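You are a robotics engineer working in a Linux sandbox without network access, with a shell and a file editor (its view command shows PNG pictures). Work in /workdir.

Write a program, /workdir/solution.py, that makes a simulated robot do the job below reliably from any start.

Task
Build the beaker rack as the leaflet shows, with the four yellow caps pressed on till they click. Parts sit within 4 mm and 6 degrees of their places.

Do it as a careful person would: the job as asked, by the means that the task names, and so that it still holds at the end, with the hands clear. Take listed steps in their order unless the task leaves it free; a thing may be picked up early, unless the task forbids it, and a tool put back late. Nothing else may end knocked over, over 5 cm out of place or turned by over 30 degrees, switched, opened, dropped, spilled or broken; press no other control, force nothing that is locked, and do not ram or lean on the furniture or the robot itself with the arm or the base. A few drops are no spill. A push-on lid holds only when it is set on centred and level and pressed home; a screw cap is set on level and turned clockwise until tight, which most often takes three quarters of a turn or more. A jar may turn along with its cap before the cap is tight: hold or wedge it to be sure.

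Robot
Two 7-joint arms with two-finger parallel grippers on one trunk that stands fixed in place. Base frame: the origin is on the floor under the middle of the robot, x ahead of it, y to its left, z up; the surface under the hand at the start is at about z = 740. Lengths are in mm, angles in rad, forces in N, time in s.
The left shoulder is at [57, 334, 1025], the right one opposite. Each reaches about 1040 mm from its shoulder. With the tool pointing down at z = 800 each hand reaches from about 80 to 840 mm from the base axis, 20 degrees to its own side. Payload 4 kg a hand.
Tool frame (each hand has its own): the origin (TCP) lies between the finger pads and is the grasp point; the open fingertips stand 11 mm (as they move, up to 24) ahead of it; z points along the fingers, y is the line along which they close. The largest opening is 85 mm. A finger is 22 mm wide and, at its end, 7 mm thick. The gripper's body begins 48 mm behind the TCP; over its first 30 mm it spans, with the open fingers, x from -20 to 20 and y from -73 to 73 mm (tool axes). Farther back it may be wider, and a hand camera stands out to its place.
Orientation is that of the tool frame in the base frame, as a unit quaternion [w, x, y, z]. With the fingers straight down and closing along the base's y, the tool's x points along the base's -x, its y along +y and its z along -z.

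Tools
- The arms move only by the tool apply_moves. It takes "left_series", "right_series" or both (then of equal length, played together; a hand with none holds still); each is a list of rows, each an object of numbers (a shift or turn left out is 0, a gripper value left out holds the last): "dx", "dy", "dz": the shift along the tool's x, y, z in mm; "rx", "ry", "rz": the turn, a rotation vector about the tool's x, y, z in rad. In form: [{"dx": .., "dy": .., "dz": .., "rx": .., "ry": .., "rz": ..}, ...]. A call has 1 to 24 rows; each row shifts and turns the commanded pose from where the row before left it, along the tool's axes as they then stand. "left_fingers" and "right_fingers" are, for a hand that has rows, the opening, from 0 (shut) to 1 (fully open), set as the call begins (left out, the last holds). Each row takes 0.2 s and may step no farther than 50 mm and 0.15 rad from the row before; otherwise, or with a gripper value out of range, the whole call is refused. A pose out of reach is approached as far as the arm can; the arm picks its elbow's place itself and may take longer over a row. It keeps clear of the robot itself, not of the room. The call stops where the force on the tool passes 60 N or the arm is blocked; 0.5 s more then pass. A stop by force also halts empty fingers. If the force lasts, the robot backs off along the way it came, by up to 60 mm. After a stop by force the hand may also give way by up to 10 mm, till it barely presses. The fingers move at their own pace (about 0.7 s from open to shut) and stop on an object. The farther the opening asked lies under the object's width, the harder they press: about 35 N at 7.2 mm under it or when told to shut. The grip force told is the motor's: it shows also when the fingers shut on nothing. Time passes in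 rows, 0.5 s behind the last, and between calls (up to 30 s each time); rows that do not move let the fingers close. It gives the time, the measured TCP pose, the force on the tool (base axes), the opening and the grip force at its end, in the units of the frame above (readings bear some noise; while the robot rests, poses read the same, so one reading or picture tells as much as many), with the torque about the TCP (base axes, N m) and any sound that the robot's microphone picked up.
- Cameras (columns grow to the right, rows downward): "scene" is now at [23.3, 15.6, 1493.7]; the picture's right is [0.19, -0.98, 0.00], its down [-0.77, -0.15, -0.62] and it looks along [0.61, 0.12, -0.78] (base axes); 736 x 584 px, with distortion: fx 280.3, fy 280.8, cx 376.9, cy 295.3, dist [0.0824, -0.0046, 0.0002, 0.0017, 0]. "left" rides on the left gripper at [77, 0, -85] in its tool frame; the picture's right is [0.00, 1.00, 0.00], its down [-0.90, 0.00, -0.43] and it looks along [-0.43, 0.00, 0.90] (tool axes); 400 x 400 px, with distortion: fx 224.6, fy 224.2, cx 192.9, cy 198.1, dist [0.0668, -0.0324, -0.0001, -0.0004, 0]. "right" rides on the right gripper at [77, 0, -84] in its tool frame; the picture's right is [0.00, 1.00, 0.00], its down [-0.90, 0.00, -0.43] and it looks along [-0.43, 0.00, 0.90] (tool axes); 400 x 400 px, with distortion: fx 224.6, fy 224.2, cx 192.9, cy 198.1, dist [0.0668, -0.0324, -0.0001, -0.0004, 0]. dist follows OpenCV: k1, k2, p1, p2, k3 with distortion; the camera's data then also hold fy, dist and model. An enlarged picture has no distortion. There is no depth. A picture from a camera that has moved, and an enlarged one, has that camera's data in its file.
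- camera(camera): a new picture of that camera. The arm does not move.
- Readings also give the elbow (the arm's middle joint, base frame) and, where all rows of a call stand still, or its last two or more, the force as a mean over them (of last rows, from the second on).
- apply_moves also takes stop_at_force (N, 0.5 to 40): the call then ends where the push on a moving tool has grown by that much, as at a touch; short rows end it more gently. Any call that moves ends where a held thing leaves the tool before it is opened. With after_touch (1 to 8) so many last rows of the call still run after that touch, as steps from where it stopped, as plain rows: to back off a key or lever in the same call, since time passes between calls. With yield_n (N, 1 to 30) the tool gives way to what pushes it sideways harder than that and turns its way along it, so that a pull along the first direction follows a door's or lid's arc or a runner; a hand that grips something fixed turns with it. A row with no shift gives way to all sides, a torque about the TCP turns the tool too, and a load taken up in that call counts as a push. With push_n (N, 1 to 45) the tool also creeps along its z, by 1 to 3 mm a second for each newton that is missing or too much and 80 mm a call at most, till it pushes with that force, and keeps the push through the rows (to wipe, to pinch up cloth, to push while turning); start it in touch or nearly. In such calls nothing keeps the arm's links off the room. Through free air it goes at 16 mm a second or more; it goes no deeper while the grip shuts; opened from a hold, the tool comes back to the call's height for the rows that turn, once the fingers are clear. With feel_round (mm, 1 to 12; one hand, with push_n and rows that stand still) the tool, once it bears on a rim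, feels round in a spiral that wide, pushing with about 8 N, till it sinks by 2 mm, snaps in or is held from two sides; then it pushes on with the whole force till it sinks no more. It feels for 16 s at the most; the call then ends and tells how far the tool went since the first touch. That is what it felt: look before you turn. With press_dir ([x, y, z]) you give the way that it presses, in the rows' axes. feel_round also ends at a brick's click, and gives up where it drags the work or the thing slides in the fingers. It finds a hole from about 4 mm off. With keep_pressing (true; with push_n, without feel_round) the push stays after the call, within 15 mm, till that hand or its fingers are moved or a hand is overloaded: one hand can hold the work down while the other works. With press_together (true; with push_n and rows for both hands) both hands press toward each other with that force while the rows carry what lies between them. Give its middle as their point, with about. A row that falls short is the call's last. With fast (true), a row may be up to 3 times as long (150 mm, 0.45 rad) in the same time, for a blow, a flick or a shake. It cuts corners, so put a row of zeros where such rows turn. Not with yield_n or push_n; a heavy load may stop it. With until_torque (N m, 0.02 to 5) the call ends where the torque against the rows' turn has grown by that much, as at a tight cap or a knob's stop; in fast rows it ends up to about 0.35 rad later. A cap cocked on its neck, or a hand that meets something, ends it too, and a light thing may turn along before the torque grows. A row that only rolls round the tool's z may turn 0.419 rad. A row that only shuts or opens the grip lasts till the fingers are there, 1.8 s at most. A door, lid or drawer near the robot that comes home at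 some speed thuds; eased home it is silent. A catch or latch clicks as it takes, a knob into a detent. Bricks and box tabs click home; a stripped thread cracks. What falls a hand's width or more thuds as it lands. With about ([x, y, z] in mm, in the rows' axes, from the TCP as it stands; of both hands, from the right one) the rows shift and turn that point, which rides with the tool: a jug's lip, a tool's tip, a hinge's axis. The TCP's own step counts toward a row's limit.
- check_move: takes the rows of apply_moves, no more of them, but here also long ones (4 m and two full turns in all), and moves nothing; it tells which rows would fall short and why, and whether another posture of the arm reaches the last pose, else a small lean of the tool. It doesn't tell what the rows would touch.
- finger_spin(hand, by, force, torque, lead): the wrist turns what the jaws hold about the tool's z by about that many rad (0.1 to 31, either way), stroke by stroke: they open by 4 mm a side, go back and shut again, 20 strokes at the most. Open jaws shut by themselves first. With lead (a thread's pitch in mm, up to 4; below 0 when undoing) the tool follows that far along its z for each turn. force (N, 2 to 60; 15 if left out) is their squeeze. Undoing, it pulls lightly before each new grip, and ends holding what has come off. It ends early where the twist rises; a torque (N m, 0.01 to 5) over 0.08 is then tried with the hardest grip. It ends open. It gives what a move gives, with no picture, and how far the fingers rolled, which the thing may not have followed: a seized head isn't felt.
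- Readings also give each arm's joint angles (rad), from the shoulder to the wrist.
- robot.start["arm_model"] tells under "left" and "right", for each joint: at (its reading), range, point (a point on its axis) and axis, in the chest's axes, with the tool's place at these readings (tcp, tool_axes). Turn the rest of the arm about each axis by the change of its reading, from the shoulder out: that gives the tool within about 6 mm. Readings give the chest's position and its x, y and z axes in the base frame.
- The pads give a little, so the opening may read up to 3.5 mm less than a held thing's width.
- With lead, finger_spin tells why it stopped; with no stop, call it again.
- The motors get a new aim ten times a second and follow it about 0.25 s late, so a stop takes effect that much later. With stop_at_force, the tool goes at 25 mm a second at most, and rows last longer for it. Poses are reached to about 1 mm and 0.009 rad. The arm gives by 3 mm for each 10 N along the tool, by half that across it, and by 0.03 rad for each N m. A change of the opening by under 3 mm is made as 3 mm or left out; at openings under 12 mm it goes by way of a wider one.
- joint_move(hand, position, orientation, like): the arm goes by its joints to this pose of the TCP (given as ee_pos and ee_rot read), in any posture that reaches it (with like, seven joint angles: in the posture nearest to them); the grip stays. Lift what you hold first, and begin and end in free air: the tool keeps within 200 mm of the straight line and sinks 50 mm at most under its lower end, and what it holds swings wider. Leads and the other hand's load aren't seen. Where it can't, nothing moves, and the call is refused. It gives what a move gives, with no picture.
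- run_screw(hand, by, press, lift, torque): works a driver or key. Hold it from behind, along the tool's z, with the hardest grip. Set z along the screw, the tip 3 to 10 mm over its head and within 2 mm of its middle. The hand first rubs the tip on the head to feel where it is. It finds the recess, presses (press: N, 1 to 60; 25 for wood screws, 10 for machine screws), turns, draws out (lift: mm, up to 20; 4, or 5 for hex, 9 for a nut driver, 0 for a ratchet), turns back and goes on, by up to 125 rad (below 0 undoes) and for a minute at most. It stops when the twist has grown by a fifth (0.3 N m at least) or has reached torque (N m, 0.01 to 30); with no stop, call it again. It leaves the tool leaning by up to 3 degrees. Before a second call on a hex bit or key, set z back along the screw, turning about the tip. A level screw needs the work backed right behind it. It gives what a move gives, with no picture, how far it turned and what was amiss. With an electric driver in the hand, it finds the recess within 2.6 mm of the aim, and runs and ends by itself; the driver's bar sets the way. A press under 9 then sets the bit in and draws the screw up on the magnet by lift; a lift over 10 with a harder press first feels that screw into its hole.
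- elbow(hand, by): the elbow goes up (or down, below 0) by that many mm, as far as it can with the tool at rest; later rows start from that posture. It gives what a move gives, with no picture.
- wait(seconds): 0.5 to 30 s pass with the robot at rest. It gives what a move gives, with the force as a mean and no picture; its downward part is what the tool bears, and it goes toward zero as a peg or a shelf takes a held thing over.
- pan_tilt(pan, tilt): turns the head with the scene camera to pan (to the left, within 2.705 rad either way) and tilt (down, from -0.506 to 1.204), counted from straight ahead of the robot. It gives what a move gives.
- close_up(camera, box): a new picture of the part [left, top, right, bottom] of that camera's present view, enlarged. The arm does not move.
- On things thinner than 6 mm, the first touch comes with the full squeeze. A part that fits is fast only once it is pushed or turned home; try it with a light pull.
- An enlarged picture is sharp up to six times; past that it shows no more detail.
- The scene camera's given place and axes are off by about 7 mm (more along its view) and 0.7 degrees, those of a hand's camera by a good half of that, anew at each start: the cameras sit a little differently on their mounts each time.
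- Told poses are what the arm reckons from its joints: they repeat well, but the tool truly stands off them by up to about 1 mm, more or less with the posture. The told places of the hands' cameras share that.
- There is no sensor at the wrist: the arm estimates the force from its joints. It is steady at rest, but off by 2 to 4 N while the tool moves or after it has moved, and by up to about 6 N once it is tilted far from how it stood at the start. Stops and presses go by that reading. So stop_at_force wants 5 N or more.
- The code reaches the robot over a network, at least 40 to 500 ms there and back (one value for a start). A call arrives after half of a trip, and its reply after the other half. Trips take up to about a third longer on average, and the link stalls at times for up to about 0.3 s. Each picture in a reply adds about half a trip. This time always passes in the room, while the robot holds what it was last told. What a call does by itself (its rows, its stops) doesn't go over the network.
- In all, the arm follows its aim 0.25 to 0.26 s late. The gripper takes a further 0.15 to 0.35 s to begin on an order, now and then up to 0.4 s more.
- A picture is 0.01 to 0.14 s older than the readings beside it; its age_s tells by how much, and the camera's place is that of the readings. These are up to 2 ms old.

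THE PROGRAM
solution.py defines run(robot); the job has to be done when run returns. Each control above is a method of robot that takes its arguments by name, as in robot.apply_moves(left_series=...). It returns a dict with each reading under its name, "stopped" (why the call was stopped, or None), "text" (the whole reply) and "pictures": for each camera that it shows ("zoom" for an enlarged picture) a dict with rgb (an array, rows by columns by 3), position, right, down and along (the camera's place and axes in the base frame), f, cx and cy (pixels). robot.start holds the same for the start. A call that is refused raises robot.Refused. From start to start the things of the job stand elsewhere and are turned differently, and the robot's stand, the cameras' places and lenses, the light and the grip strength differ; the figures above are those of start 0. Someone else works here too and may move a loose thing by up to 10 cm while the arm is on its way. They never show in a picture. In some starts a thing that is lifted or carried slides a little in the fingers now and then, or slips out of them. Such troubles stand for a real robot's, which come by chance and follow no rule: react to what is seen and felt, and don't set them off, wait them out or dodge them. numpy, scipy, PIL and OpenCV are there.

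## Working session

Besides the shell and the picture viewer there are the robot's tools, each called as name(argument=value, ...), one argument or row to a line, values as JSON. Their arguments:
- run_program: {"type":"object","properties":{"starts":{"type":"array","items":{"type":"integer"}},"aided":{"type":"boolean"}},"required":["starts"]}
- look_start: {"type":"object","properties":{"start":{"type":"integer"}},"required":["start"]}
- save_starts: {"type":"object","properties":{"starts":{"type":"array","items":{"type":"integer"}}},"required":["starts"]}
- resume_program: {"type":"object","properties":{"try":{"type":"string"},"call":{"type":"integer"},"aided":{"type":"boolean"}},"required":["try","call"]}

Start 0 reads:
time_s: 0.0
left_ee_pos: [539.8, 342.9, 1016.2]
left_ee_rot: [0.001, 0.0, 1.0, 0.0]
left_force: [0.0, 0.0, 0.0]
left_wrist_torque: [0.0, 0.0, 0.0]
left_opening: 85.1
left_finger_force: 0.1
left_joint angles: [-0.644, 0.695, -1.171, 1.375, 0.634, 1.475, 2.648]
left_elbow: [266.0, 496.9, 1351.9]
right_ee_pos: [533.4, -102.5, 1003.1]
right_ee_rot: [0.0, 0.0, 1.0, 0.0]
right_force: [0.0, 0.0, 0.0]
right_wrist_torque: [0.0, 0.0, 0.0]
right_opening: 85.1
right_finger_force: 0.0
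right_joint angles: [0.12, 0.623, -0.609, 1.236, 0.347, 1.384, 2.438]
right_elbow: [302.1, -307.1, 1369.2]
chest position: [-0.1, -0.0, 1024.8]
chest axes: [[1.0, 0.0, 0.0], [0.0, 1.0, 0.0], [0.0, 0.0, 1.0]]
head pan, tilt: [0.194, 0.897]
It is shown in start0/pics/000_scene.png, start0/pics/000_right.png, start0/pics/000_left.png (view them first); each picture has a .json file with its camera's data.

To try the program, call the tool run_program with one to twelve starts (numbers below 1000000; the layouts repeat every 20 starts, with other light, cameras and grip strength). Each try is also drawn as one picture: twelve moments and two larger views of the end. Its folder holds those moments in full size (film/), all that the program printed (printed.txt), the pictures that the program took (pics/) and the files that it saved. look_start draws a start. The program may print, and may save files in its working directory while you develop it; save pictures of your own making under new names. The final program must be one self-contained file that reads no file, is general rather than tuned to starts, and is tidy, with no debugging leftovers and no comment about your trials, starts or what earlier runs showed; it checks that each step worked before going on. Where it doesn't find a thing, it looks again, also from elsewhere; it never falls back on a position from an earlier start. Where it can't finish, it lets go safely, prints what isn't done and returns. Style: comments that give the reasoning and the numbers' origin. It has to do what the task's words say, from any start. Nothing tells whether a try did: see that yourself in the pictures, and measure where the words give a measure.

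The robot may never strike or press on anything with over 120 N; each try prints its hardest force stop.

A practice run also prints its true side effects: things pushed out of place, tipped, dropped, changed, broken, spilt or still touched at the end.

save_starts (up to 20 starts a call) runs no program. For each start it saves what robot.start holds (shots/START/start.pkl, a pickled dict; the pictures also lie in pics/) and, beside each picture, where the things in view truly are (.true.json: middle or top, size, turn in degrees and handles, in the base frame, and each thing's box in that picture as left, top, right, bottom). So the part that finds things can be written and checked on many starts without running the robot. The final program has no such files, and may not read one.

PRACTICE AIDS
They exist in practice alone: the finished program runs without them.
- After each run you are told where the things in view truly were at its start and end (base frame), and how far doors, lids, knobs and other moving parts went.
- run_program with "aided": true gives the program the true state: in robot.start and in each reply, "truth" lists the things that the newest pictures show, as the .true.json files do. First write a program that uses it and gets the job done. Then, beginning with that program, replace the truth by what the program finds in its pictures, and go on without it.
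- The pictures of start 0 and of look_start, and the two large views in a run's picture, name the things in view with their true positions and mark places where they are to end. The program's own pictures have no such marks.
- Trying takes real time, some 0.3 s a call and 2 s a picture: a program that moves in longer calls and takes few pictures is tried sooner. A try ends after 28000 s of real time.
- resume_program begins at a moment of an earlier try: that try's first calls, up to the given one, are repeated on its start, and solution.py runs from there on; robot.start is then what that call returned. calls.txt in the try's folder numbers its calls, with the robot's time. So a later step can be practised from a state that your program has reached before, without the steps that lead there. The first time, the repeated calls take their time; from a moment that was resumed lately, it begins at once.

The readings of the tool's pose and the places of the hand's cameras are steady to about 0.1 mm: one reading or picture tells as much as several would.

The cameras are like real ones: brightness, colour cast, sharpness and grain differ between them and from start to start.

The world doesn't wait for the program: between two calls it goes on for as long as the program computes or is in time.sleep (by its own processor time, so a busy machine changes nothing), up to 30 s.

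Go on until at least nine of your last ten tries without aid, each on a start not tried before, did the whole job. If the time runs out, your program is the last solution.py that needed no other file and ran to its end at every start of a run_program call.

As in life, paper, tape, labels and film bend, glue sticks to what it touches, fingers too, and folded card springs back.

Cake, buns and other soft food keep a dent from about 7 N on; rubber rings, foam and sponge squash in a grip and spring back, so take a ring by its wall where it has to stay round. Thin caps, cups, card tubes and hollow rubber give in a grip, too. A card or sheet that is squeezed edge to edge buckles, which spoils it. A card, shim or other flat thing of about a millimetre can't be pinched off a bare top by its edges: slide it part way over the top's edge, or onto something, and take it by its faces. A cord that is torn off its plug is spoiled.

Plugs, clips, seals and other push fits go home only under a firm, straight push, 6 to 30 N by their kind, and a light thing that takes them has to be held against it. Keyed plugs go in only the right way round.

```bash
cd /workdir; ls -laR . | head -50; cat start0/pics/*.json; nproc; free -g; python3 -c "import cv2, numpy, scipy; print(cv2.__version__, numpy.__version__, scipy.__version__)"
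```

```text
.:
total 16
drwxr-xr-x  4 agent agent 4096 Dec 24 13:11 .
drwxr-xr-x 22 root  root  4096 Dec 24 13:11 ..
drwxr-xr-x  2 agent agent 4096 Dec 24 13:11 pics
drwxr-xr-x  3 agent agent 4096 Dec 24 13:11 start0

./pics:
total 8
drwxr-xr-x 2 agent agent 4096 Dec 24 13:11 .
drwxr-xr-x 4 agent agent 4096 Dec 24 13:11 ..

./start0:
total 12
drwxr-xr-x 3 agent agent 4096 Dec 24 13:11 .
drwxr-xr-x 4 agent agent 4096 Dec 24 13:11 ..
drwxr-xr-x 2 agent agent 4096 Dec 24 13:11 pics

./start0/pics:
total 1192
drwxr-xr-x 2 agent agent   4096 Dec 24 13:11 .
drwxr-xr-x 3 agent agent   4096 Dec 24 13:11 ..
-rw-r--r-- 1 agent agent    272 Jan  1  1970 000_left.json
-rw-r--r-- 1 agent agent 258475 Jan  1  1970 000_left.png
-rw-r--r-- 1 agent agent    274 Jan  1  1970 000_right.json
-rw-r--r-- 1 agent agent 246401 Jan  1  1970 000_right.png
-rw-r--r-- 1 agent agent    272 Jan  1  1970 000_scene.json
-rw-r--r-- 1 agent agent 685166 Jan  1  1970 000_scene.png
{"position": [462.4, 343.5, 1100.4], "right": [0.001, 1.0, -0.0002], "down": [0.9024, -0.0009, 0.431], "along": [0.431, -0.0006, -0.9024], "f": 224.6, "cx": 192.9, "cy": 198.1, "fy": 224.2, "dist": [0.0668, -0.0324, -0.0001, -0.0004, 0], "model": "radial", "age_s": 0.019}{"position": [456.4, -102.9, 1087.7], "right": [0.0014, 1.0, 0.0009], "down": [0.9028, -0.0016, 0.4302], "along": [0.4302, 0.0002, -0.9028], "f": 224.6, "cx": 192.9, "cy": 198.1, "fy": 224.2, "dist": [0.0668, -0.0324, -0.0001, -0.0004, 0], "model": "radial", "age_s": 0.036}{"position": [23.3, 15.6, 1493.7], "right": [0.1927, -0.9813, 0.0], "down": [-0.7667, -0.1505, -0.6241], "along": [0.6124, 0.1202, -0.7814], "f": 280.3, "cx": 376.9, "cy": 295.3, "fy": 280.8, "dist": [0.0824, -0.0046, 0.0002, 0.0017, 0], "model": "radial", "age_s": 0.024}2
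               total        used        free      shared  buff/cache   available
Mem:               3           0           3           0           0           3
Swap:              0           0           0
4.12.0 2.3.5 1.16.1
```

View /workdir/start0/pics/000_scene.png

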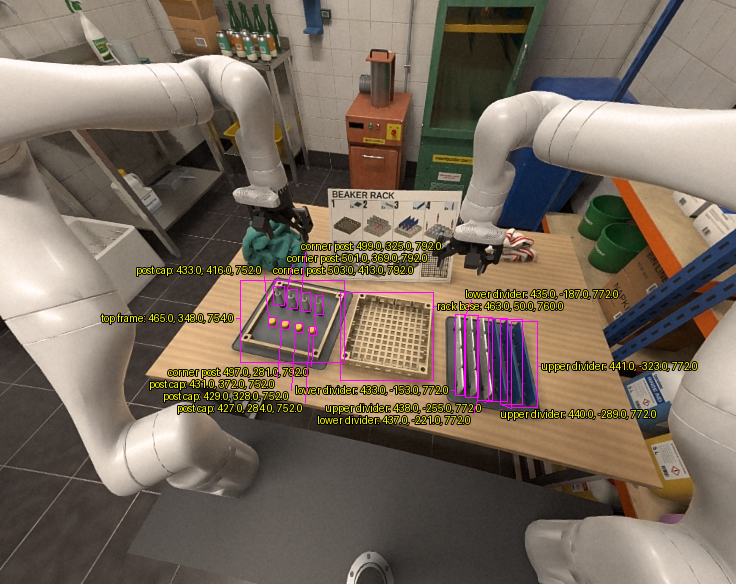

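View /workdir/start0/pics/000_right.png

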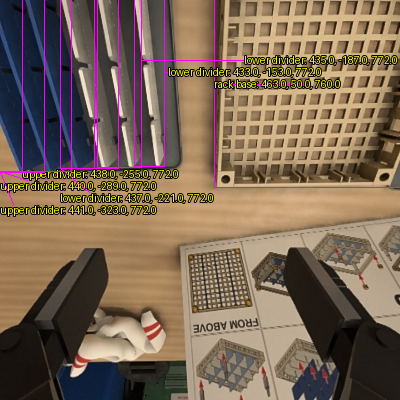

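View /workdir/start0/pics/000_left.png

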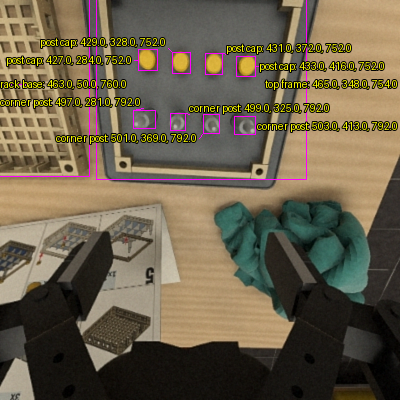

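save_starts(
  starts=[0,1,2,3,4,5,6,7,8,9,10,11,12,13,14,15,16,17,18,19],
)

```text
shots/0: start.pkl, pics/000_scene.true.json, pics/000_right.true.json, pics/000_left.true.json
shots/1: start.pkl, pics/000_scene.true.json, pics/000_right.true.json, pics/000_left.true.json
shots/2: start.pkl, pics/000_scene.true.json, pics/000_right.true.json, pics/000_left.true.json
shots/3: start.pkl, pics/000_scene.true.json, pics/000_right.true.json, pics/000_left.true.json
shots/4: start.pkl, pics/000_scene.true.json, pics/000_right.true.json, pics/000_left.true.json
shots/5: start.pkl, pics/000_scene.true.json, pics/000_right.true.json, pics/000_left.true.json
shots/6: start.pkl, pics/000_scene.true.json, pics/000_right.true.json, pics/000_left.true.json
shots/7: start.pkl, pics/000_scene.true.json, pics/000_right.true.json, pics/000_left.true.json
shots/8: start.pkl, pics/000_scene.true.json, pics/000_right.true.json, pics/000_left.true.json
shots/9: start.pkl, pics/000_scene.true.json, pics/000_right.true.json, pics/000_left.true.json
shots/10: start.pkl, pics/000_scene.true.json, pics/000_right.true.json, pics/000_left.true.json
shots/11: start.pkl, pics/000_scene.true.json, pics/000_right.true.json, pics/000_left.true.json
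shots/12: start.pkl, pics/000_scene.true.json, pics/000_right.true.json, pics/000_left.true.json
shots/13: start.pkl, pics/000_scene.true.json, pics/000_right.true.json, pics/000_left.true.json
shots/14: start.pkl, pics/000_scene.true.json, pics/000_right.true.json, pics/000_left.true.json
shots/15: start.pkl, pics/000_scene.true.json, pics/000_right.true.json, pics/000_left.true.json
shots/16: start.pkl, pics/000_scene.true.json, pics/000_right.true.json, pics/000_left.true.json
shots/17: start.pkl, pics/000_scene.true.json, pics/000_right.true.json, pics/000_left.true.json
shots/18: start.pkl, pics/000_scene.true.json, pics/000_right.true.json, pics/000_left.true.json
shots/19: start.pkl, pics/000_scene.true.json, pics/000_right.true.json, pics/000_left.true.json
```

```bash
cd /workdir; ls -R shots/0; cat shots/0/pics/000_scene.true.json; python3 -c "
import pickle
s=pickle.load(open('shots/0/start.pkl','rb'))
for k,v in s.items():
    if k=='pictures':
        for c,p in v.items(): print(c,{a:(b.shape if hasattr(b,'shape') else b) for a,b in p.items()})
    else: print(k,repr(v))
"
```

```text
shots/0:
pics
start.pkl

shots/0/pics:
000_left.json
000_left.png
000_left.true.json
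000_right.json
000_right.png
000_right.true.json
000_scene.json
000_scene.png
000_scene.true.json
{"time_s": 0.0, "things": [{"name": "rack base", "centre": [463.0, 50.0, 760.0], "size": [240.0, 240.0, 40.0], "yaw": -89.0, "tilt": 0, "foot_top_z": [740.0, 780.0], "box": [340, 292, 433, 380]}, {"name": "lower divider", "centre": [433.0, -153.0, 772.0], "size": [228.0, 4.0, 56.0], "yaw": 3.0, "tilt": 0, "foot_top_z": [744.0, 800.0], "box": [455, 314, 464, 395]}, {"name": "upper divider", "centre": [438.0, -255.0, 772.0], "size": [228.0, 4.0, 56.0], "yaw": 3.0, "tilt": 0, "foot_top_z": [744.0, 800.0], "box": [488, 318, 507, 401]}, {"name": "lower divider", "centre": [435.0, -187.0, 772.0], "size": [228.0, 4.0, 56.0], "yaw": 3.0, "tilt": 0, "foot_top_z": [744.0, 800.0], "box": [465, 315, 478, 397]}, {"name": "upper divider", "centre": [440.0, -289.0, 772.0], "size": [228.0, 4.0, 56.0], "yaw": 3.0, "tilt": 0, "foot_top_z": [744.0, 800.0], "box": [500, 319, 522, 404]}, {"name": "lower divider", "centre": [437.0, -221.0, 772.0], "size": [228.0, 4.0, 56.0], "yaw": 3.0, "tilt": 0, "foot_top_z": [744.0, 800.0], "box": [477, 317, 492, 400]}, {"name": "upper divider", "centre": [441.0, -323.0, 772.0], "size": [228.0, 4.0, 56.0], "yaw": 3.0, "tilt": 0, "foot_top_z": [744.0, 800.0], "box": [511, 321, 537, 407]}, {"name": "top frame", "centre": [465.0, 348.0, 754.0], "size": [240.0, 240.0, 20.0], "yaw": -93.0, "tilt": 0, "foot_top_z": [744.0, 764.0], "box": [240, 280, 344, 362]}, {"name": "corner post", "centre": [503.0, 413.0, 792.0], "size": [18.0, 18.0, 97.0], "yaw": -93.0, "tilt": 0, "foot_top_z": [744.0, 841.0], "box": [273, 286, 284, 305]}, {"name": "corner post", "centre": [501.0, 369.0, 792.0], "size": [18.0, 18.0, 97.0], "yaw": -93.0, "tilt": 0, "foot_top_z": [744.0, 841.0], "box":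 [287, 289, 297, 308]}, {"name": "corner post", "centre": [499.0, 325.0, 792.0], "size": [18.0, 18.0, 97.0], "yaw": -93.0, "tilt": 0, "foot_top_z": [744.0, 841.0], "box": [301, 292, 310, 311]}, {"name": "corner post", "centre": [497.0, 281.0, 792.0], "size": [18.0, 18.0, 97.0], "yaw": -93.0, "tilt": 0, "foot_top_z": [744.0, 841.0], "box": [315, 295, 323, 314]}, {"name": "post cap", "centre": [433.0, 416.0, 752.0], "size": [22.0, 22.0, 17.0], "yaw": 87.0, "tilt": 0, "foot_top_z": [744.0, 761.0], "box": [268, 317, 276, 326]}, {"name": "post cap", "centre": [431.0, 372.0, 752.0], "size": [22.0, 22.0, 17.0], "yaw": 87.0, "tilt": 0, "foot_top_z": [744.0, 761.0], "box": [281, 320, 289, 329]}, {"name": "post cap", "centre": [429.0, 328.0, 752.0], "size": [22.0, 22.0, 17.0], "yaw": 87.0, "tilt": 0, "foot_top_z": [744.0, 761.0], "box": [295, 323, 303, 332]}, {"name": "post cap", "centre": [427.0, 284.0, 752.0], "size": [22.0, 22.0, 17.0], "yaw": 87.0, "tilt": 0, "foot_top_z": [744.0, 761.0], "box": [309, 326, 316, 335]}]}stopped None
text 'time_s: 0.0\nleft_ee_pos: [539.8, 342.9, 1016.2]\nleft_ee_rot: [0.001, 0.0, 1.0, 0.0]\nleft_force: [0.0, 0.0, 0.0]\nleft_wrist_torque: [0.0, 0.0, 0.0]\nleft_opening: 85.1\nleft_finger_force: 0.1\nleft_joint angles: [-0.644, 0.695, -1.171, 1.375, 0.634, 1.475, 2.648]\nleft_elbow: [266.0, 496.9, 1351.9]\nright_ee_pos: [533.4, -102.5, 1003.1]\nright_ee_rot: [0.0, 0.0, 1.0, 0.0]\nright_force: [0.0, 0.0, 0.0]\nright_wrist_torque: [0.0, 0.0, 0.0]\nright_opening: 85.1\nright_finger_force: 0.0\nright_joint angles: [0.12, 0.623, -0.609, 1.236, 0.347, 1.384, 2.438]\nright_elbow: [302.1, -307.1, 1369.2]\nchest position: [-0.1, -0.0, 1024.8]\nchest axes: [[1.0, 0.0, 0.0], [0.0, 1.0, 0.0], [0.0, 0.0, 1.0]]\nhead pan, tilt: [0.194, 0.897]'
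time_s 0.0
left_ee_pos [539.8, 342.9, 1016.2]
left_ee_rot [0.001, 0.0, 1.0, 0.0]
left_force [0.0, 0.0, 0.0]
left_wrist_torque [0.0, 0.0, 0.0]
left_opening 85.1
left_finger_force 0.1
left_joint angles [-0.644, 0.695, -1.171, 1.375, 0.634, 1.475, 2.648]
left_elbow [266.0, 496.9, 1351.9]
right_ee_pos [533.4, -102.5, 1003.1]
right_ee_rot [0.0, 0.0, 1.0, 0.0]
right_force [0.0, 0.0, 0.0]
right_wrist_torque [0.0, 0.0, 0.0]
right_opening 85.1
right_finger_force 0.0
right_joint angles [0.12, 0.623, -0.609, 1.236, 0.347, 1.384, 2.438]
right_elbow [302.1, -307.1, 1369.2]
chest position [-0.1, -0.0, 1024.8]
chest axes [[1.0, 0.0, 0.0], [0.0, 1.0, 0.0], [0.0, 0.0, 1.0]]
head pan, tilt [0.194, 0.897]
scene {'position': (3,), 'right': (3,), 'down': (3,), 'along': (3,), 'f': 280.3, 'cx': 376.9, 'cy': 295.3, 'fy': 280.8, 'dist': (5,), 'model': 'radial', 'age_s': 0.024, 'rgb': (584, 736, 3)}
right {'position': (3,), 'right': (3,), 'down': (3,), 'along': (3,), 'f': 224.6, 'cx': 192.9, 'cy': 198.1, 'fy': 224.2, 'dist': (5,), 'model': 'radial', 'age_s': 0.036, 'rgb': (400, 400, 3)}
left {'position': (3,), 'right': (3,), 'down': (3,), 'along': (3,), 'f': 224.6, 'cx': 192.9, 'cy': 198.1, 'fy': 224.2, 'dist': (5,), 'model': 'radial', 'age_s': 0.019, 'rgb': (400, 400, 3)}
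arm_model {'left': {'at': [-0.64438, 0.69482, -1.17199, 1.37514, 0.63408, 1.4748, 2.64732], 'range': [[-3.05433, 3.05433], [-2.19911, 2.19911], [-3.05433, 3.05433], [0.03491, 2.53073], [-3.05433, 3.05433], [-2.04204, 2.04204], [-3.05433, 3.05433]], 'point': [[60.0, 330.0, -128.4], [56.8, 334.3, 0.0], [160.6, 420.3, 161.6], [266.2, 496.5, 327.0], [446.8, 393.5, 311.0], [539.5, 343.3, 301.0], [539.6, 343.0, 133.5]], 'axis': [[0.0, 0.0, -1.0], [-0.6007, 0.7994, 0.0], [0.5118, 0.3846, 0.7682], [0.3326, 0.7357, -0.59], [0.8765, -0.472, -0.0946], [0.4742, 0.8804, -0.0002], [0.001, -0.0008, -1.0]], 'slides': [False, False, False, False, False, False, False], 'tcp': [539.8, 342.9, -8.5], 'tool_axes': [[-1.0, -0.0003, -0.001], [-0.0003, 1.0, -0.0008], [0.001, -0.0008, -1.0]]}, 'right': {'at': [0.1206, 0.62291, -0.60947, 1.23639, 0.34715, 1.38387, 2.43788], 'range': [[-3.05433, 3.05433], [-2.19911, 2.19911], [-3.05433, 3.05433], [0.03491, 2.53073], [-3.05433, 3.05433], [-2.04204, 2.04204], [-3.05433, 3.05433]], 'point': [[60.0, -330.0, -128.4], [60.6, -335.3, 0.0], [183.2, -326.9, 170.9], [301.5, -307.3, 343.9], [454.2, -170.0, 307.4], [533.4, -102.5, 287.8], [533.4, -102.4, 120.3]], 'axis': [[0.0, 0.0, 1.0], [-0.1204, 0.9927, 0.0], [-0.5791, -0.0702, -0.8122], [-0.5603, 0.758, 0.3339], [-0.7495, -0.6356, 0.1852], [-0.6468, 0.7627, -0.0004], [-0.0008, -0.0002, 1.0]], 'slides': [False, False, False, False, False, False, False], 'tcp': [533.6, -102.3, -21.7], 'tool_axes': [[-1.0, 0.0004, -0.0008], [0.0004, 1.0, 0.0002], [0.0008, 0.0002, -1.0]]}}
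```

```bash
cd /workdir; mkdir -p dev; python3 -c "
import pickle, numpy as np, cv2
ims=[]
for i in range(20):
    s=pickle.load(open(f'shots/{i}/start.pkl','rb'))
    im=s['pictures']['scene']['rgb'][140:460,130:610].copy()
    cv2.putText(im,str(i),(5,25),0,0.9,(255,0,0),2)
    ims.append(im)
for j in range(2):
    g=np.vstack([np.hstack(ims[j*9+r*3:j*9+r*3+3]) for r in range(3)])
    cv2.imwrite(f'dev/all{j}.png',g[:,:,::-1])
"
```

```text
(no output)
```

View /workdir/dev/all0.png

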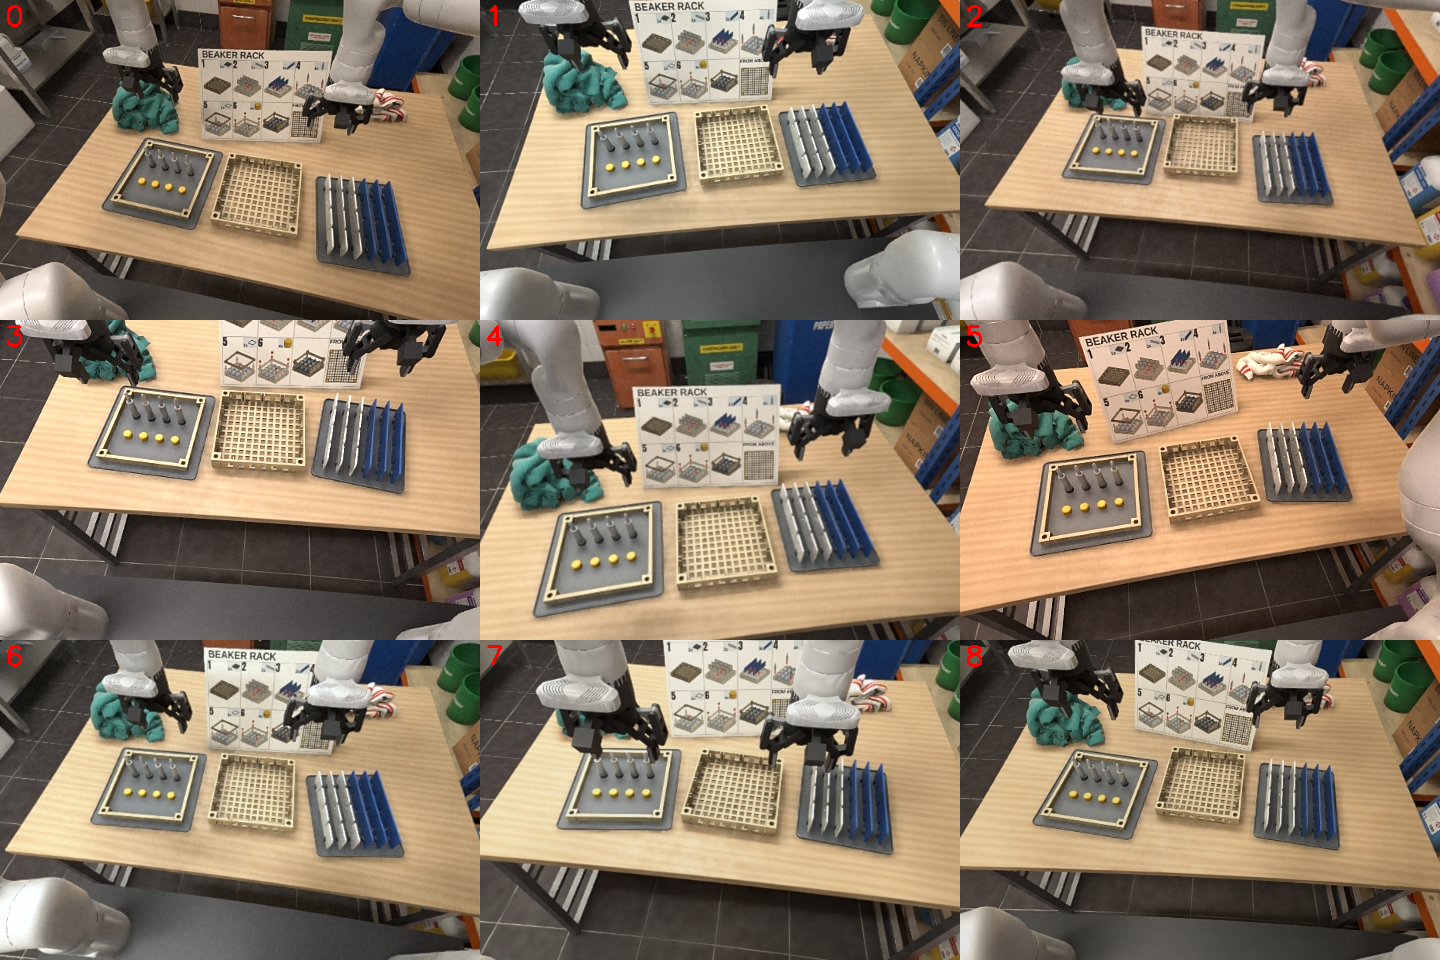

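```bash
cd /workdir; python3 -c "
import pickle, json
for i in range(20):
    s=pickle.load(open(f'shots/{i}/start.pkl','rb'))
    t=json.load(open(f'shots/{i}/pics/000_scene.true.json'))['things']
    print(i,s['left_ee_pos'],s['right_ee_pos'],s['head pan, tilt'],s['chest position'])
    d={}
    for x in t: d.setdefault(x['name'],[]).append(x)
    for n,l in d.items():
        print('   ',n,set(tuple(x['size']) for x in l),l[0]['foot_top_z'],[(int(x['centre'][0]),int(x['centre'][1]),int(x['yaw'])) for x in l])
"
```

```text
0 [539.8, 342.9, 1016.2] [533.4, -102.5, 1003.1] [0.194, 0.897] [-0.1, -0.0, 1024.8]
    rack base {(240.0, 240.0, 40.0)} [740.0, 780.0] [(463, 50, -89)]
    lower divider {(228.0, 4.0, 56.0)} [744.0, 800.0] [(433, -153, 3), (435, -187, 3), (437, -221, 3)]
    upper divider {(228.0, 4.0, 56.0)} [744.0, 800.0] [(438, -255, 3), (440, -289, 3), (441, -323, 3)]
    top frame {(240.0, 240.0, 20.0)} [744.0, 764.0] [(465, 348, -93)]
    corner post {(18.0, 18.0, 97.0)} [744.0, 841.0] [(503, 413, -93), (501, 369, -93), (499, 325, -93), (497, 281, -93)]
    post cap {(22.0, 22.0, 17.0)} [744.0, 761.0] [(433, 416, 87), (431, 372, 87), (429, 328, 87), (427, 284, 87)]
1 [495.1, 224.2, 1061.9] [424.8, -176.4, 1081.6] [-0.08, 1.038] [0.0, 0.2, 1024.9]
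    rack base {(240.0, 240.0, 40.0)} [740.0, 780.0] [(470, -66, -87)]
    lower divider {(228.0, 4.0, 56.0)} [744.0, 800.0] [(450, -251, 2), (451, -285, 2), (452, -319, 2)]
    upper divider {(228.0, 4.0, 56.0)} [744.0, 800.0] [(453, -353, 2), (454, -387, 2), (456, -421, 2)]
    top frame {(240.0, 240.0, 20.0)} [744.0, 764.0] [(459, 246, -83)]
    corner post {(18.0, 18.0, 97.0)} [744.0, 841.0] [(486, 316, -83), (491, 272, -83), (496, 228, -83), (501, 185, -83)]
    post cap {(22.0, 22.0, 17.0)} [744.0, 761.0] [(416, 308, 97), (421, 264, 97), (426, 220, 97), (431, 177, 97)]
2 [475.7, 262.3, 1016.3] [531.3, -113.2, 1002.0] [0.093, 0.944] [-0.2, 0.0, 1024.6]
    rack base {(240.0, 240.0, 40.0)} [740.0, 780.0] [(597, 63, -89)]
    lower divider {(228.0, 4.0, 56.0)} [744.0, 800.0] [(535, -150, 3), (537, -184, 3), (539, -218, 3)]
    upper divider {(228.0, 4.0, 56.0)} [744.0, 800.0] [(541, -252, 3), (543, -286, 3), (545, -320, 3)]
    top frame {(240.0, 240.0, 20.0)} [744.0, 764.0] [(570, 360, -90)]
    corner post {(18.0, 18.0, 97.0)} [744.0, 841.0] [(606, 426, -90), (606, 382, -90), (605, 338, -90), (605, 294, -90)]
    post cap {(22.0, 22.0, 17.0)} [744.0, 761.0] [(536, 426, 90), (536, 382, 90), (535, 338, 90), (535, 294, 90)]
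3 [460.6, 288.4, 1035.1] [502.6, -207.5, 1052.0] [0.07, 1.045] [-0.1, -0.0, 1024.7]
    rack base {(240.0, 240.0, 40.0)} [740.0, 780.0] [(574, 1, -91)]
    lower divider {(228.0, 4.0, 56.0)} [744.0, 800.0] [(575, -188, -10), (569, -222, -10), (564, -255, -10)]
    upper divider {(228.0, 4.0, 56.0)} [744.0, 800.0] [(558, -289, -10), (552, -322, -10), (546, -356, -10)]
    top frame {(240.0, 240.0, 20.0)} [744.0, 764.0] [(565, 294, -94)]
    corner post {(18.0, 18.0, 97.0)} [744.0, 841.0] [(605, 357, -94), (602, 314, -94), (599, 270, -94), (595, 226, -94)]
    post cap {(22.0, 22.0, 17.0)} [744.0, 761.0] [(535, 363, 86), (532, 319, 86), (529, 275, 86), (526, 231, 86)]
4 [510.4, 186.2, 1010.5] [480.9, -253.2, 1069.0] [-0.127, 0.815] [-0.0, -0.1, 1024.8]
    rack base {(240.0, 240.0, 40.0)} [740.0, 780.0] [(506, -53, -90)]
    lower divider {(228.0, 4.0, 56.0)} [744.0, 800.0] [(531, -245, -2), (530, -279, -2), (529, -313, -2)]
    upper divider {(228.0, 4.0, 56.0)} [744.0, 800.0] [(528, -347, -2), (527, -381, -2), (526, -415, -2)]
    top frame {(240.0, 240.0, 20.0)} [744.0, 764.0] [(522, 251, -88)]
    corner post {(18.0, 18.0, 97.0)} [744.0, 841.0] [(555, 318, -88), (556, 274, -88), (557, 230, -88), (559, 186, -88)]
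    post cap {(22.0, 22.0, 17.0)} [744.0, 761.0] [(485, 316, 92), (486, 272, 92), (487, 228, 92), (489, 184, 92)]
5 [510.1, 187.5, 1049.0] [560.8, -378.3, 1019.9] [-0.183, 0.925] [-0.2, -0.1, 1024.8]
    rack base {(240.0, 240.0, 40.0)} [740.0, 780.0] [(564, -109, 1)]
    lower divider {(228.0, 4.0, 56.0)} [744.0, 800.0] [(590, -309, -10), (584, -343, -10), (578, -376, -10)]
    upper divider {(228.0, 4.0, 56.0)} [744.0, 800.0] [(572, -410, -10), (567, -443, -10), (561, -477, -10)]
    top frame {(240.0, 240.0, 20.0)} [744.0, 764.0] [(560, 200, -90)]
    corner post {(18.0, 18.0, 97.0)} [744.0, 841.0] [(595, 266, -90), (595, 222, -90), (595, 178, -90), (595, 134, -90)]
    post cap {(22.0, 22.0, 17.0)} [744.0, 761.0] [(525, 266, 90), (525, 222, 90), (525, 178, 90), (525, 134, 90)]
6 [476.2, 262.0, 1003.2] [451.7, -85.9, 1038.5] [0.136, 1.018] [0.2, 0.0, 1024.9]
    rack base {(240.0, 240.0, 40.0)} [740.0, 780.0] [(482, 43, 91)]
    lower divider {(228.0, 4.0, 56.0)} [744.0, 800.0] [(441, -161, 8), (446, -195, 8), (451, -228, 8)]
    upper divider {(228.0, 4.0, 56.0)} [744.0, 800.0] [(456, -262, 8), (460, -296, 8), (465, -329, 8)]
    top frame {(240.0, 240.0, 20.0)} [744.0, 764.0] [(467, 359, -88)]
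    corner post {(18.0, 18.0, 97.0)} [744.0, 841.0] [(500, 426, -88), (502, 382, -88), (503, 338, -88), (504, 294, -88)]
    post cap {(22.0, 22.0, 17.0)} [744.0, 761.0] [(430, 424, 92), (432, 380, 92), (433, 336, 92), (435, 292, 92)]
7 [406.6, 213.8, 1090.3] [453.6, -75.3, 1054.5] [0.119, 0.901] [-0.1, -0.1, 1024.9]
    rack base {(240.0, 240.0, 40.0)} [740.0, 780.0] [(622, 48, -94)]
    lower divider {(228.0, 4.0, 56.0)} [744.0, 800.0] [(629, -158, -6), (626, -192, -6), (622, -226, -6)]
    upper divider {(228.0, 4.0, 56.0)} [744.0, 800.0] [(619, -260, -6), (616, -294, -6), (612, -327, -6)]
    top frame {(240.0, 240.0, 20.0)} [744.0, 764.0] [(612, 356, -84)]
    corner post {(18.0, 18.0, 97.0)} [744.0, 841.0] [(641, 425, -84), (645, 381, -84), (649, 337, -84), (654, 293, -84)]
    post cap {(22.0, 22.0, 17.0)} [744.0, 761.0] [(571, 418, 96), (575, 374, 96), (580, 330, 96), (584, 287, 96)]
8 [479.3, 256.0, 1079.5] [525.8, -135.6, 1028.4] [0.04, 0.979] [0.1, -0.0, 1024.9]
    rack base {(240.0, 240.0, 40.0)} [740.0, 780.0] [(546, 36, -96)]
    lower divider {(228.0, 4.0, 56.0)} [744.0, 800.0] [(511, -158, -7), (507, -191, -7), (503, -225, -7)]
    upper divider {(228.0, 4.0, 56.0)} [744.0, 800.0] [(498, -259, -7), (494, -293, -7), (490, -326, -7)]
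    top frame {(240.0, 240.0, 20.0)} [744.0, 764.0] [(516, 350, -97)]
    corner post {(18.0, 18.0, 97.0)} [744.0, 841.0] [(560, 411, -97), (554, 367, -97), (548, 323, -97), (543, 280, -97)]
    post cap {(22.0, 22.0, 17.0)} [744.0, 761.0] [(490, 420, 83), (485, 376, 83), (479, 332, 83), (473, 289, 83)]
9 [528.1, 128.8, 1023.9] [513.9, -357.3, 1017.7] [-0.112, 0.967] [-0.0, 0.1, 1024.6]
    rack base {(240.0, 240.0, 40.0)} [740.0, 780.0] [(532, -113, -86)]
    lower divider {(228.0, 4.0, 56.0)} [744.0, 800.0] [(544, -306, 1), (545, -340, 1), (545, -374, 1)]
    upper divider {(228.0, 4.0, 56.0)} [744.0, 800.0] [(546, -408, 1), (546, -442, 1), (546, -476, 1)]
    top frame {(240.0, 240.0, 20.0)} [744.0, 764.0] [(509, 199, -86)]
    corner post {(18.0, 18.0, 97.0)} [744.0, 841.0] [(540, 267, -86), (543, 223, -86), (546, 179, -86), (548, 135, -86)]
    post cap {(22.0, 22.0, 17.0)} [744.0, 761.0] [(470, 263, 94), (473, 219, 94), (476, 175, 94), (479, 131, 94)]
10 [532.2, 331.2, 993.9] [428.0, -167.9, 1080.3] [0.063, 1.016] [-0.0, 0.0, 1024.6]
    rack base {(240.0, 240.0, 40.0)} [740.0, 780.0] [(454, 2, -88)]
    lower divider {(228.0, 4.0, 56.0)} [744.0, 800.0] [(487, -184, -6), (484, -217, -6), (480, -251, -6)]
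    upper divider {(228.0, 4.0, 56.0)} [744.0, 800.0] [(477, -285, -6), (473, -319, -6), (470, -353, -6)]
    top frame {(240.0, 240.0, 20.0)} [744.0, 764.0] [(476, 302, -93)]
    corner post {(18.0, 18.0, 97.0)} [744.0, 841.0] [(514, 366, -93), (512, 322, -93), (509, 278, -93), (507, 235, -93)]
    post cap {(22.0, 22.0, 17.0)} [744.0, 761.0] [(444, 370, 87), (442, 326, 87), (439, 283, 87), (437, 239, 87)]
11 [447.6, 104.5, 1054.1] [467.9, -277.4, 1060.0] [-0.14, 1.105] [0.1, -0.0, 1024.9]
    rack base {(240.0, 240.0, 40.0)} [740.0, 780.0] [(599, -105, -88)]
    lower divider {(228.0, 4.0, 56.0)} [744.0, 800.0] [(565, -305, 9), (570, -338, 9), (575, -372, 9)]
    upper divider {(228.0, 4.0, 56.0)} [744.0, 800.0] [(580, -406, 9), (585, -439, 9), (590, -473, 9)]
    top frame {(240.0, 240.0, 20.0)} [744.0, 764.0] [(561, 195, -86)]
    corner post {(18.0, 18.0, 97.0)} [744.0, 841.0] [(591, 263, -86), (594, 219, -86), (598, 175, -86), (601, 131, -86)]
    post cap {(22.0, 22.0, 17.0)} [744.0, 761.0] [(522, 258, 94), (525, 214, 94), (528, 171, 94), (531, 127, 94)]
12 [476.4, 259.4, 1043.1] [498.3, -217.5, 1044.1] [0.106, 0.897] [0.1, -0.1, 1024.8]
    rack base {(240.0, 240.0, 40.0)} [740.0, 780.0] [(593, -11, -91)]
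    lower divider {(228.0, 4.0, 56.0)} [744.0, 800.0] [(544, -206, 10), (550, -239, 10), (556, -273, 10)]
    upper divider {(228.0, 4.0, 56.0)} [744.0, 800.0] [(562, -306, 10), (568, -340, 10), (573, -373, 10)]
    top frame {(240.0, 240.0, 20.0)} [744.0, 764.0] [(560, 300, -90)]
    corner post {(18.0, 18.0, 97.0)} [744.0, 841.0] [(595, 366, -90), (595, 322, -90), (595, 278, -90), (595, 234, -90)]
    post cap {(22.0, 22.0, 17.0)} [744.0, 761.0] [(525, 366, 90), (525, 322, 90), (525, 278, 90), (525, 234, 90)]
13 [434.0, 152.4, 1063.3] [500.8, -211.9, 986.3] [-0.021, 0.836] [-0.0, -0.0, 1024.8]
    rack base {(240.0, 240.0, 40.0)} [740.0, 780.0] [(577, -44, 97)]
    lower divider {(228.0, 4.0, 56.0)} [744.0, 800.0] [(594, -261, -1), (593, -295, -1), (592, -329, -1)]
    upper divider {(228.0, 4.0, 56.0)} [744.0, 800.0] [(592, -363, -1), (591, -397, -1), (591, -431, -1)]
    top frame {(240.0, 240.0, 20.0)} [744.0, 764.0] [(563, 255, -88)]
    corner post {(18.0, 18.0, 97.0)} [744.0, 841.0] [(596, 322, -88), (598, 278, -88), (599, 234, -88), (600, 190, -88)]
    post cap {(22.0, 22.0, 17.0)} [744.0, 761.0] [(526, 320, 92), (528, 276, 92), (529, 232, 92), (530, 188, 92)]
14 [438.7, 138.5, 1045.7] [489.4, -236.1, 994.5] [-0.077, 0.969] [0.0, -0.2, 1024.7]
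    rack base {(240.0, 240.0, 40.0)} [740.0, 780.0] [(538, -62, -89)]
    lower divider {(228.0, 4.0, 56.0)} [744.0, 800.0] [(521, -266, -5), (518, -300, -5), (516, -334, -5)]
    upper divider {(228.0, 4.0, 56.0)} [744.0, 800.0] [(513, -367, -5), (510, -401, -5), (507, -435, -5)]
    top frame {(240.0, 240.0, 20.0)} [744.0, 764.0] [(514, 255, -90)]
    corner post {(18.0, 18.0, 97.0)} [744.0, 841.0] [(549, 321, -90), (549, 277, -90), (549, 233, -90), (549, 189, -90)]
    post cap {(22.0, 22.0, 17.0)} [744.0, 761.0] [(479, 321, 90), (479, 277, 90), (479, 233, 90), (479, 189, 90)]
15 [524.9, 140.7, 991.9] [529.1, -337.0, 1007.6] [-0.169, 1.025] [0.0, -0.1, 1024.8]
    rack base {(240.0, 240.0, 40.0)} [740.0, 780.0] [(469, -98, -91)]
    lower divider {(228.0, 4.0, 56.0)} [744.0, 800.0] [(412, -312, 16), (421, -345, 16), (430, -378, 16)]
    upper divider {(228.0, 4.0, 56.0)} [744.0, 800.0] [(439, -410, 16), (449, -443, 16), (458, -476, 16)]
    top frame {(240.0, 240.0, 20.0)} [744.0, 764.0] [(476, 201, -95)]
    corner post {(18.0, 18.0, 97.0)} [744.0, 841.0] [(516, 263, -95), (512, 220, -95), (508, 176, -95), (505, 132, -95)]
    post cap {(22.0, 22.0, 17.0)} [744.0, 761.0] [(447, 270, 85), (443, 226, 85), (439, 182, 85), (435, 138, 85)]
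16 [523.1, 147.3, 1015.7] [487.6, -240.7, 1056.9] [-0.113, 1.052] [0.1, -0.0, 1024.7]
    rack base {(240.0, 240.0, 40.0)} [740.0, 780.0] [(459, -114, -93)]
    lower divider {(228.0, 4.0, 56.0)} [744.0, 800.0] [(420, -318, 10), (425, -352, 10), (431, -385, 10)]
    upper divider {(228.0, 4.0, 56.0)} [744.0, 800.0] [(437, -419, 10), (443, -452, 10), (448, -486, 10)]
    top frame {(240.0, 240.0, 20.0)} [744.0, 764.0] [(467, 192, -91)]
    corner post {(18.0, 18.0, 97.0)} [744.0, 841.0] [(504, 257, -91), (503, 213, -91), (502, 169, -91), (501, 125, -91)]
    post cap {(22.0, 22.0, 17.0)} [744.0, 761.0] [(434, 258, 89), (433, 214, 89), (432, 170, 89), (431, 126, 89)]
17 [427.5, 169.7, 1083.7] [493.9, -226.6, 982.7] [-0.014, 0.974] [0.1, -0.0, 1024.9]
    rack base {(240.0, 240.0, 40.0)} [740.0, 780.0] [(634, -44, -84)]
    lower divider {(228.0, 4.0, 56.0)} [744.0, 800.0] [(584, -233, 3), (586, -267, 3), (587, -301, 3)]
    upper divider {(228.0, 4.0, 56.0)} [744.0, 800.0] [(589, -335, 3), (591, -369, 3), (593, -403, 3)]
    top frame {(240.0, 240.0, 20.0)} [744.0, 764.0] [(623, 255, -92)]
    corner post {(18.0, 18.0, 97.0)} [744.0, 841.0] [(660, 320, -92), (659, 276, -92), (658, 232, -92), (656, 188, -92)]
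    post cap {(22.0, 22.0, 17.0)} [744.0, 761.0] [(590, 322, 88), (589, 278, 88), (588, 234, 88), (587, 190, 88)]
18 [469.4, 272.8, 1048.5] [443.6, -119.8, 1078.9] [0.033, 0.976] [0.2, -0.1, 1024.6]
    rack base {(240.0, 240.0, 40.0)} [740.0, 780.0] [(539, 8, -92)]
    lower divider {(228.0, 4.0, 56.0)} [744.0, 800.0] [(538, -216, -13), (530, -249, -13), (522, -282, -13)]
    upper divider {(228.0, 4.0, 56.0)} [744.0, 800.0] [(514, -315, -13), (506, -348, -13), (499, -381, -13)]
    top frame {(240.0, 240.0, 20.0)} [744.0, 764.0] [(519, 304, -93)]
    corner post {(18.0, 18.0, 97.0)} [744.0, 841.0] [(557, 368, -93), (555, 324, -93), (553, 280, -93), (550, 236, -93)]
    post cap {(22.0, 22.0, 17.0)} [744.0, 761.0] [(487, 372, 87), (485, 328, 87), (483, 284, 87), (481, 240, 87)]
19 [455.0, 296.9, 1090.9] [448.1, -105.2, 1062.1] [0.089, 1.086] [-0.0, 0.0, 1024.8]
    rack base {(240.0, 240.0, 40.0)} [740.0, 780.0] [(561, 27, -90)]
    lower divider {(228.0, 4.0, 56.0)} [744.0, 800.0] [(521, -170, 13), (529, -203, 13), (537, -236, 13)]
    upper divider {(228.0, 4.0, 56.0)} [744.0, 800.0] [(544, -269, 13), (552, -302, 13), (560, -335, 13)]
    top frame {(240.0, 240.0, 20.0)} [744.0, 764.0] [(561, 341, -92)]
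    corner post {(18.0, 18.0, 97.0)} [744.0, 841.0] [(599, 406, -92), (597, 362, -92), (595, 318, -92), (594, 274, -92)]
    post cap {(22.0, 22.0, 17.0)} [744.0, 761.0] [(529, 409, 88), (527, 365, 88), (525, 321, 88), (524, 277, 88)]
```

```bash
cd /workdir; cat > dev/lib0.py <<'EOF'
import numpy as np, pickle, cv2
from scipy.spatial.transform import Rotation as Rot
def quat2R(q): return Rot.from_quat([q[1],q[2],q[3],q[0]]).as_matrix()
def Rz(a): return Rot.from_euler('z',a).as_matrix()
DOWN=np.diag([-1.,1,-1])
def down(yaw=0,pitch=0): return Rz(yaw)@DOWN@Rot.from_euler('y',pitch).as_matrix()
class Arm:
    def __init__(s,robot,side):
        s.r=robot; s.side=side
        s.p=np.array(robot.start[side+'_ee_pos'],float); s.R=quat2R(robot.start[side+'_ee_rot']); s.last=robot.start
    def rows(s,p,R,step=45,astep=0.14):
        d=np.array(p,float)-s.p; rv=Rot.from_matrix(s.R.T@R).as_rotvec()
        n=max(1,int(np.ceil(max(np.linalg.norm(d)/step,np.linalg.norm(rv)/astep))))
        rows=[];Rc=s.R
        for i in range(n):
            t=Rc.T@d/n
            rows.append(dict(dx=t[0],dy=t[1],dz=t[2],rx=rv[0]/n,ry=rv[1]/n,rz=rv[2]/n))
            Rc=Rc@Rot.from_rotvec(rv/n).as_matrix()
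        return [{k:float(v) for k,v in r.items()} for r in rows]
    def go(s,p,R=None,fingers=None,step=45,**kw):
        R=s.R if R is None else R
        rows=s.rows(p,R,step)
        for i in range(0,len(rows),24):
            a={s.side+'_series':rows[i:i+24]}
            if fingers is not None: a[s.side+'_fingers']=fingers
            o=s.r.apply_moves(**a,**kw)
        s.last=o
        s.p=np.array(o[s.side+'_ee_pos'],float); s.R=quat2R(o[s.side+'_ee_rot'])
        print(s.side,'go',np.round(p,1),'->',s.p,'F',o[s.side+'_force'],'open',o[s.side+'_opening'],o['stopped'])
        return o
EOF
cat dev/lib0.py > solution.py; cat >> solution.py <<'EOF'
def run(robot):
    L=Arm(robot,'left');R=Arm(robot,'right')
    print(robot.start.get('truth'))
    o=L.go([450,500,1050]); print(o['text']); print(o.keys()); print(o['pictures'].keys())
    R.go([450,-450,1050])
    o=robot.camera(camera='scene'); print(o['text'])
    o=robot.close_up(camera='scene',box=[320,180,470,290]); print(o['text']); print({k:(v.shape if hasattr(v,'shape') else v) for k,v in o['pictures']['zoom'].items()})
    # leaflet by hand camera
    R.go([560,30,1000],down(0,0.6))
    o=robot.camera(camera='right')
    R.go([560,30,1000],down(0,-0.3))
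    o=robot.camera(camera='right')
EOF
```

```text
(no output)
```

run_program(
  starts=[0],
  aided=true,
)

```text
start 0: the program ran to its end; ended at 14 s after 8 calls; force stops 0; side effects: none; picture: runs/002_start0/film.png
truly, at the start (base frame, mm): rack base middle [463.0, 50.0, 760.0], turned -89.0 degrees; lower divider middle [433.0, -153.0, 772.0], turned 3.0 degrees; upper divider middle [438.0, -255.0, 772.0], turned 3.0 degrees; lower divider middle [435.0, -187.0, 772.0], turned 3.0 degrees; upper divider middle [440.0, -289.0, 772.0], turned 3.0 degrees; lower divider middle [437.0, -221.0, 772.0], turned 3.0 degrees; upper divider middle [441.0, -323.0, 772.0], turned 3.0 degrees; top frame middle [465.0, 348.0, 754.0], turned -93.0 degrees; corner post middle [503.0, 413.0, 792.0], turned -93.0 degrees; corner post middle [501.0, 369.0, 792.0], turned -93.0 degrees; corner post middle [499.0, 325.0, 792.0], turned -93.0 degrees; corner post middle [497.0, 281.0, 792.0], turned -93.0 degrees; post cap middle [433.0, 416.0, 752.0], turned 87.0 degrees; post cap middle [431.0, 372.0, 752.0], turned 87.0 degrees; post cap middle [429.0, 328.0, 752.0], turned 87.0 degrees; post cap middle [427.0, 284.0, 752.0], turned 87.0 degrees
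truly, at the end (base frame, mm): rack base middle [463.0, 50.0, 760.0], turned -89.0 degrees; lower divider middle [433.0, -153.0, 772.0], turned 3.0 degrees; upper divider middle [438.0, -255.0, 772.0], turned 3.0 degrees; lower divider middle [435.0, -187.0, 772.0], turned 3.0 degrees; upper divider middle [440.0, -289.0, 772.0], turned 3.0 degrees; lower divider middle [437.0, -221.0, 772.0], turned 3.0 degrees; upper divider middle [441.0, -323.0, 772.0], turned 3.0 degrees; top frame middle [465.0, 348.0, 754.0], turned -93.0 degrees; corner post middle [503.0, 413.0, 792.0], turned -93.0 degrees; corner post middle [501.0, 369.0, 792.0], turned -93.0 degrees; corner post middle [499.0, 325.0, 792.0], turned -93.0 degrees; corner post middle [497.0, 281.0, 792.0], turned -93.0 degrees; post cap middle [433.0, 416.0, 752.0], turned 87.0 degrees; post cap middle [431.0, 372.0, 752.0], turned 87.0 degrees; post cap middle [429.0, 328.0, 752.0], turned 87.0 degrees; post cap middle [427.0, 284.0, 752.0], turned 87.0 degrees
 [744.0, 841.0]}, {'name': 'corner post', 'centre': [497.0, 281.0, 792.0], 'size': [18.0, 18.0, 97.0], 'yaw': -93.0, 'tilt': 0, 'foot_top_z': [744.0, 841.0]}, {'name': 'post cap', 'centre': [433.0, 416.0, 752.0], 'size': [22.0, 22.0, 17.0], 'yaw': 87.0, 'tilt': 0, 'foot_top_z': [744.0, 761.0]}, {'name': 'post cap', 'centre': [431.0, 372.0, 752.0], 'size': [22.0, 22.0, 17.0], 'yaw': 87.0, 'tilt': 0, 'foot_top_z': [744.0, 761.0]}, {'name': 'post cap', 'centre': [429.0, 328.0, 752.0], 'size': [22.0, 22.0, 17.0], 'yaw': 87.0, 'tilt': 0, 'foot_top_z': [744.0, 761.0]}, {'name': 'post cap', 'centre': [427.0, 284.0, 752.0], 'size': [22.0, 22.0, 17.0], 'yaw': 87.0, 'tilt': 0, 'foot_top_z': [744.0, 761.0]}]
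left go [ 450  500 1050] -> [ 449.8  500.3 1050. ] F [0.5, 0.0, -0.2] open 85.1 None
time_s: 1.7
left_ee_pos: [449.8, 500.3, 1050.0]
left_ee_rot: [0.002, 0.0, 1.0, -0.002]
left_force: [0.5, 0.0, -0.2]
left_wrist_torque: [0.09, 0.0, 0.0]
left_opening: 85.1
left_finger_force: 0.0
left_joint angles: [-1.199, 0.66, -1.424, 1.482, 0.649, 1.548, 2.941]
left_elbow: [141.9, 569.2, 1360.9]
right_ee_pos: [533.4, -102.6, 1003.1]
right_ee_rot: [0.0, 0.0, 1.0, 0.0]
right_force: [-0.2, 0.7, 0.1]
right_wrist_torque: [-0.05, -0.05, -0.05]
right_opening: 85.1
right_finger_force: 0.0
right_joint angles: [0.12, 0.623, -0.609, 1.236, 0.347, 1.384, 2.438]
right_elbow: [302.1, -307.1, 1369.2]
left joints allow a turn about the tool's z of: [0.524, -6.283]
chest position: [-0.1, -0.0, 1024.8]
chest axes: [[1.0, 0.0001, 0.0], [-0.0001, 1.0, 0.0], [0.0, 0.0, 1.0]]
head pan, tilt: [0.194, 0.897]
dict_keys(['stopped', 'text', 'time_s', 'left_ee_pos', 'left_ee_rot', 'left_force', 'left_wrist_torque', 'left_opening', 'left_finger_force', 'left_joint angles', 'left_elbow', 'right_ee_pos', 'right_ee_rot', 'right_force', 'right_wrist_torque', 'right_opening', 'right_finger_force', 'right_joint angles', 'right_elbow', "left joints allow a turn about the tool's z of", 'chest position', 'chest axes', 'head pan, tilt', 'truth', 'pictures'])
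dict_keys([])
right go [ 450 -450 1050] -> [ 450.7 -448.7 1050.1] F [0.6, -1.3, -0.2] open 85.1 None
taken
4.94 times; it has an f, cx and cy of its own
{'position': (3,), 'right': (3,), 'down': (3,), 'along': (3,), 'f': 1385.8, 'cx': 280.5, 'cy': 584.6, 'age_s': 0.031, 'rgb': (582, 736, 3)}
right go [ 560   30 1000] -> [ 532.7  -87.  1011.7] F [-0.8, 0.6, -1.8] open 85.1 None
right go [ 560   30 1000] -> [ 559.9   29.8 1000.1] F [0.0, -1.2, 0.2] open 85.1 None
```

```bash
cd /workdir; ls -R runs/002_start0; cat runs/002_start0/calls.txt
```

```text
runs/002_start0:
calls.txt
film
film.png
pics
printed.txt
solution.py

runs/002_start0/film:
00_0s.png
01_0s.png
02_5s.png
03_5s.png
04_5s.png
05_6s.png
06_6s.png
07_11s.png
08_11s.png
09_11s.png
10_14s.png
11_14s.png

runs/002_start0/pics:
000_left.json
000_left.png
000_right.json
000_right.png
000_scene.json
000_scene.png
004_scene.json
004_scene.png
005_zoom.json
005_zoom.png
007_right.json
007_right.png
010_right.json
010_right.png
1 1.7 s apply_moves
2 5.2 s apply_moves
3 5.6 s camera
4 6.2 s close_up
5 10.6 s apply_moves
6 10.9 s camera
7 13.2 s apply_moves
8 13.6 s camera
```

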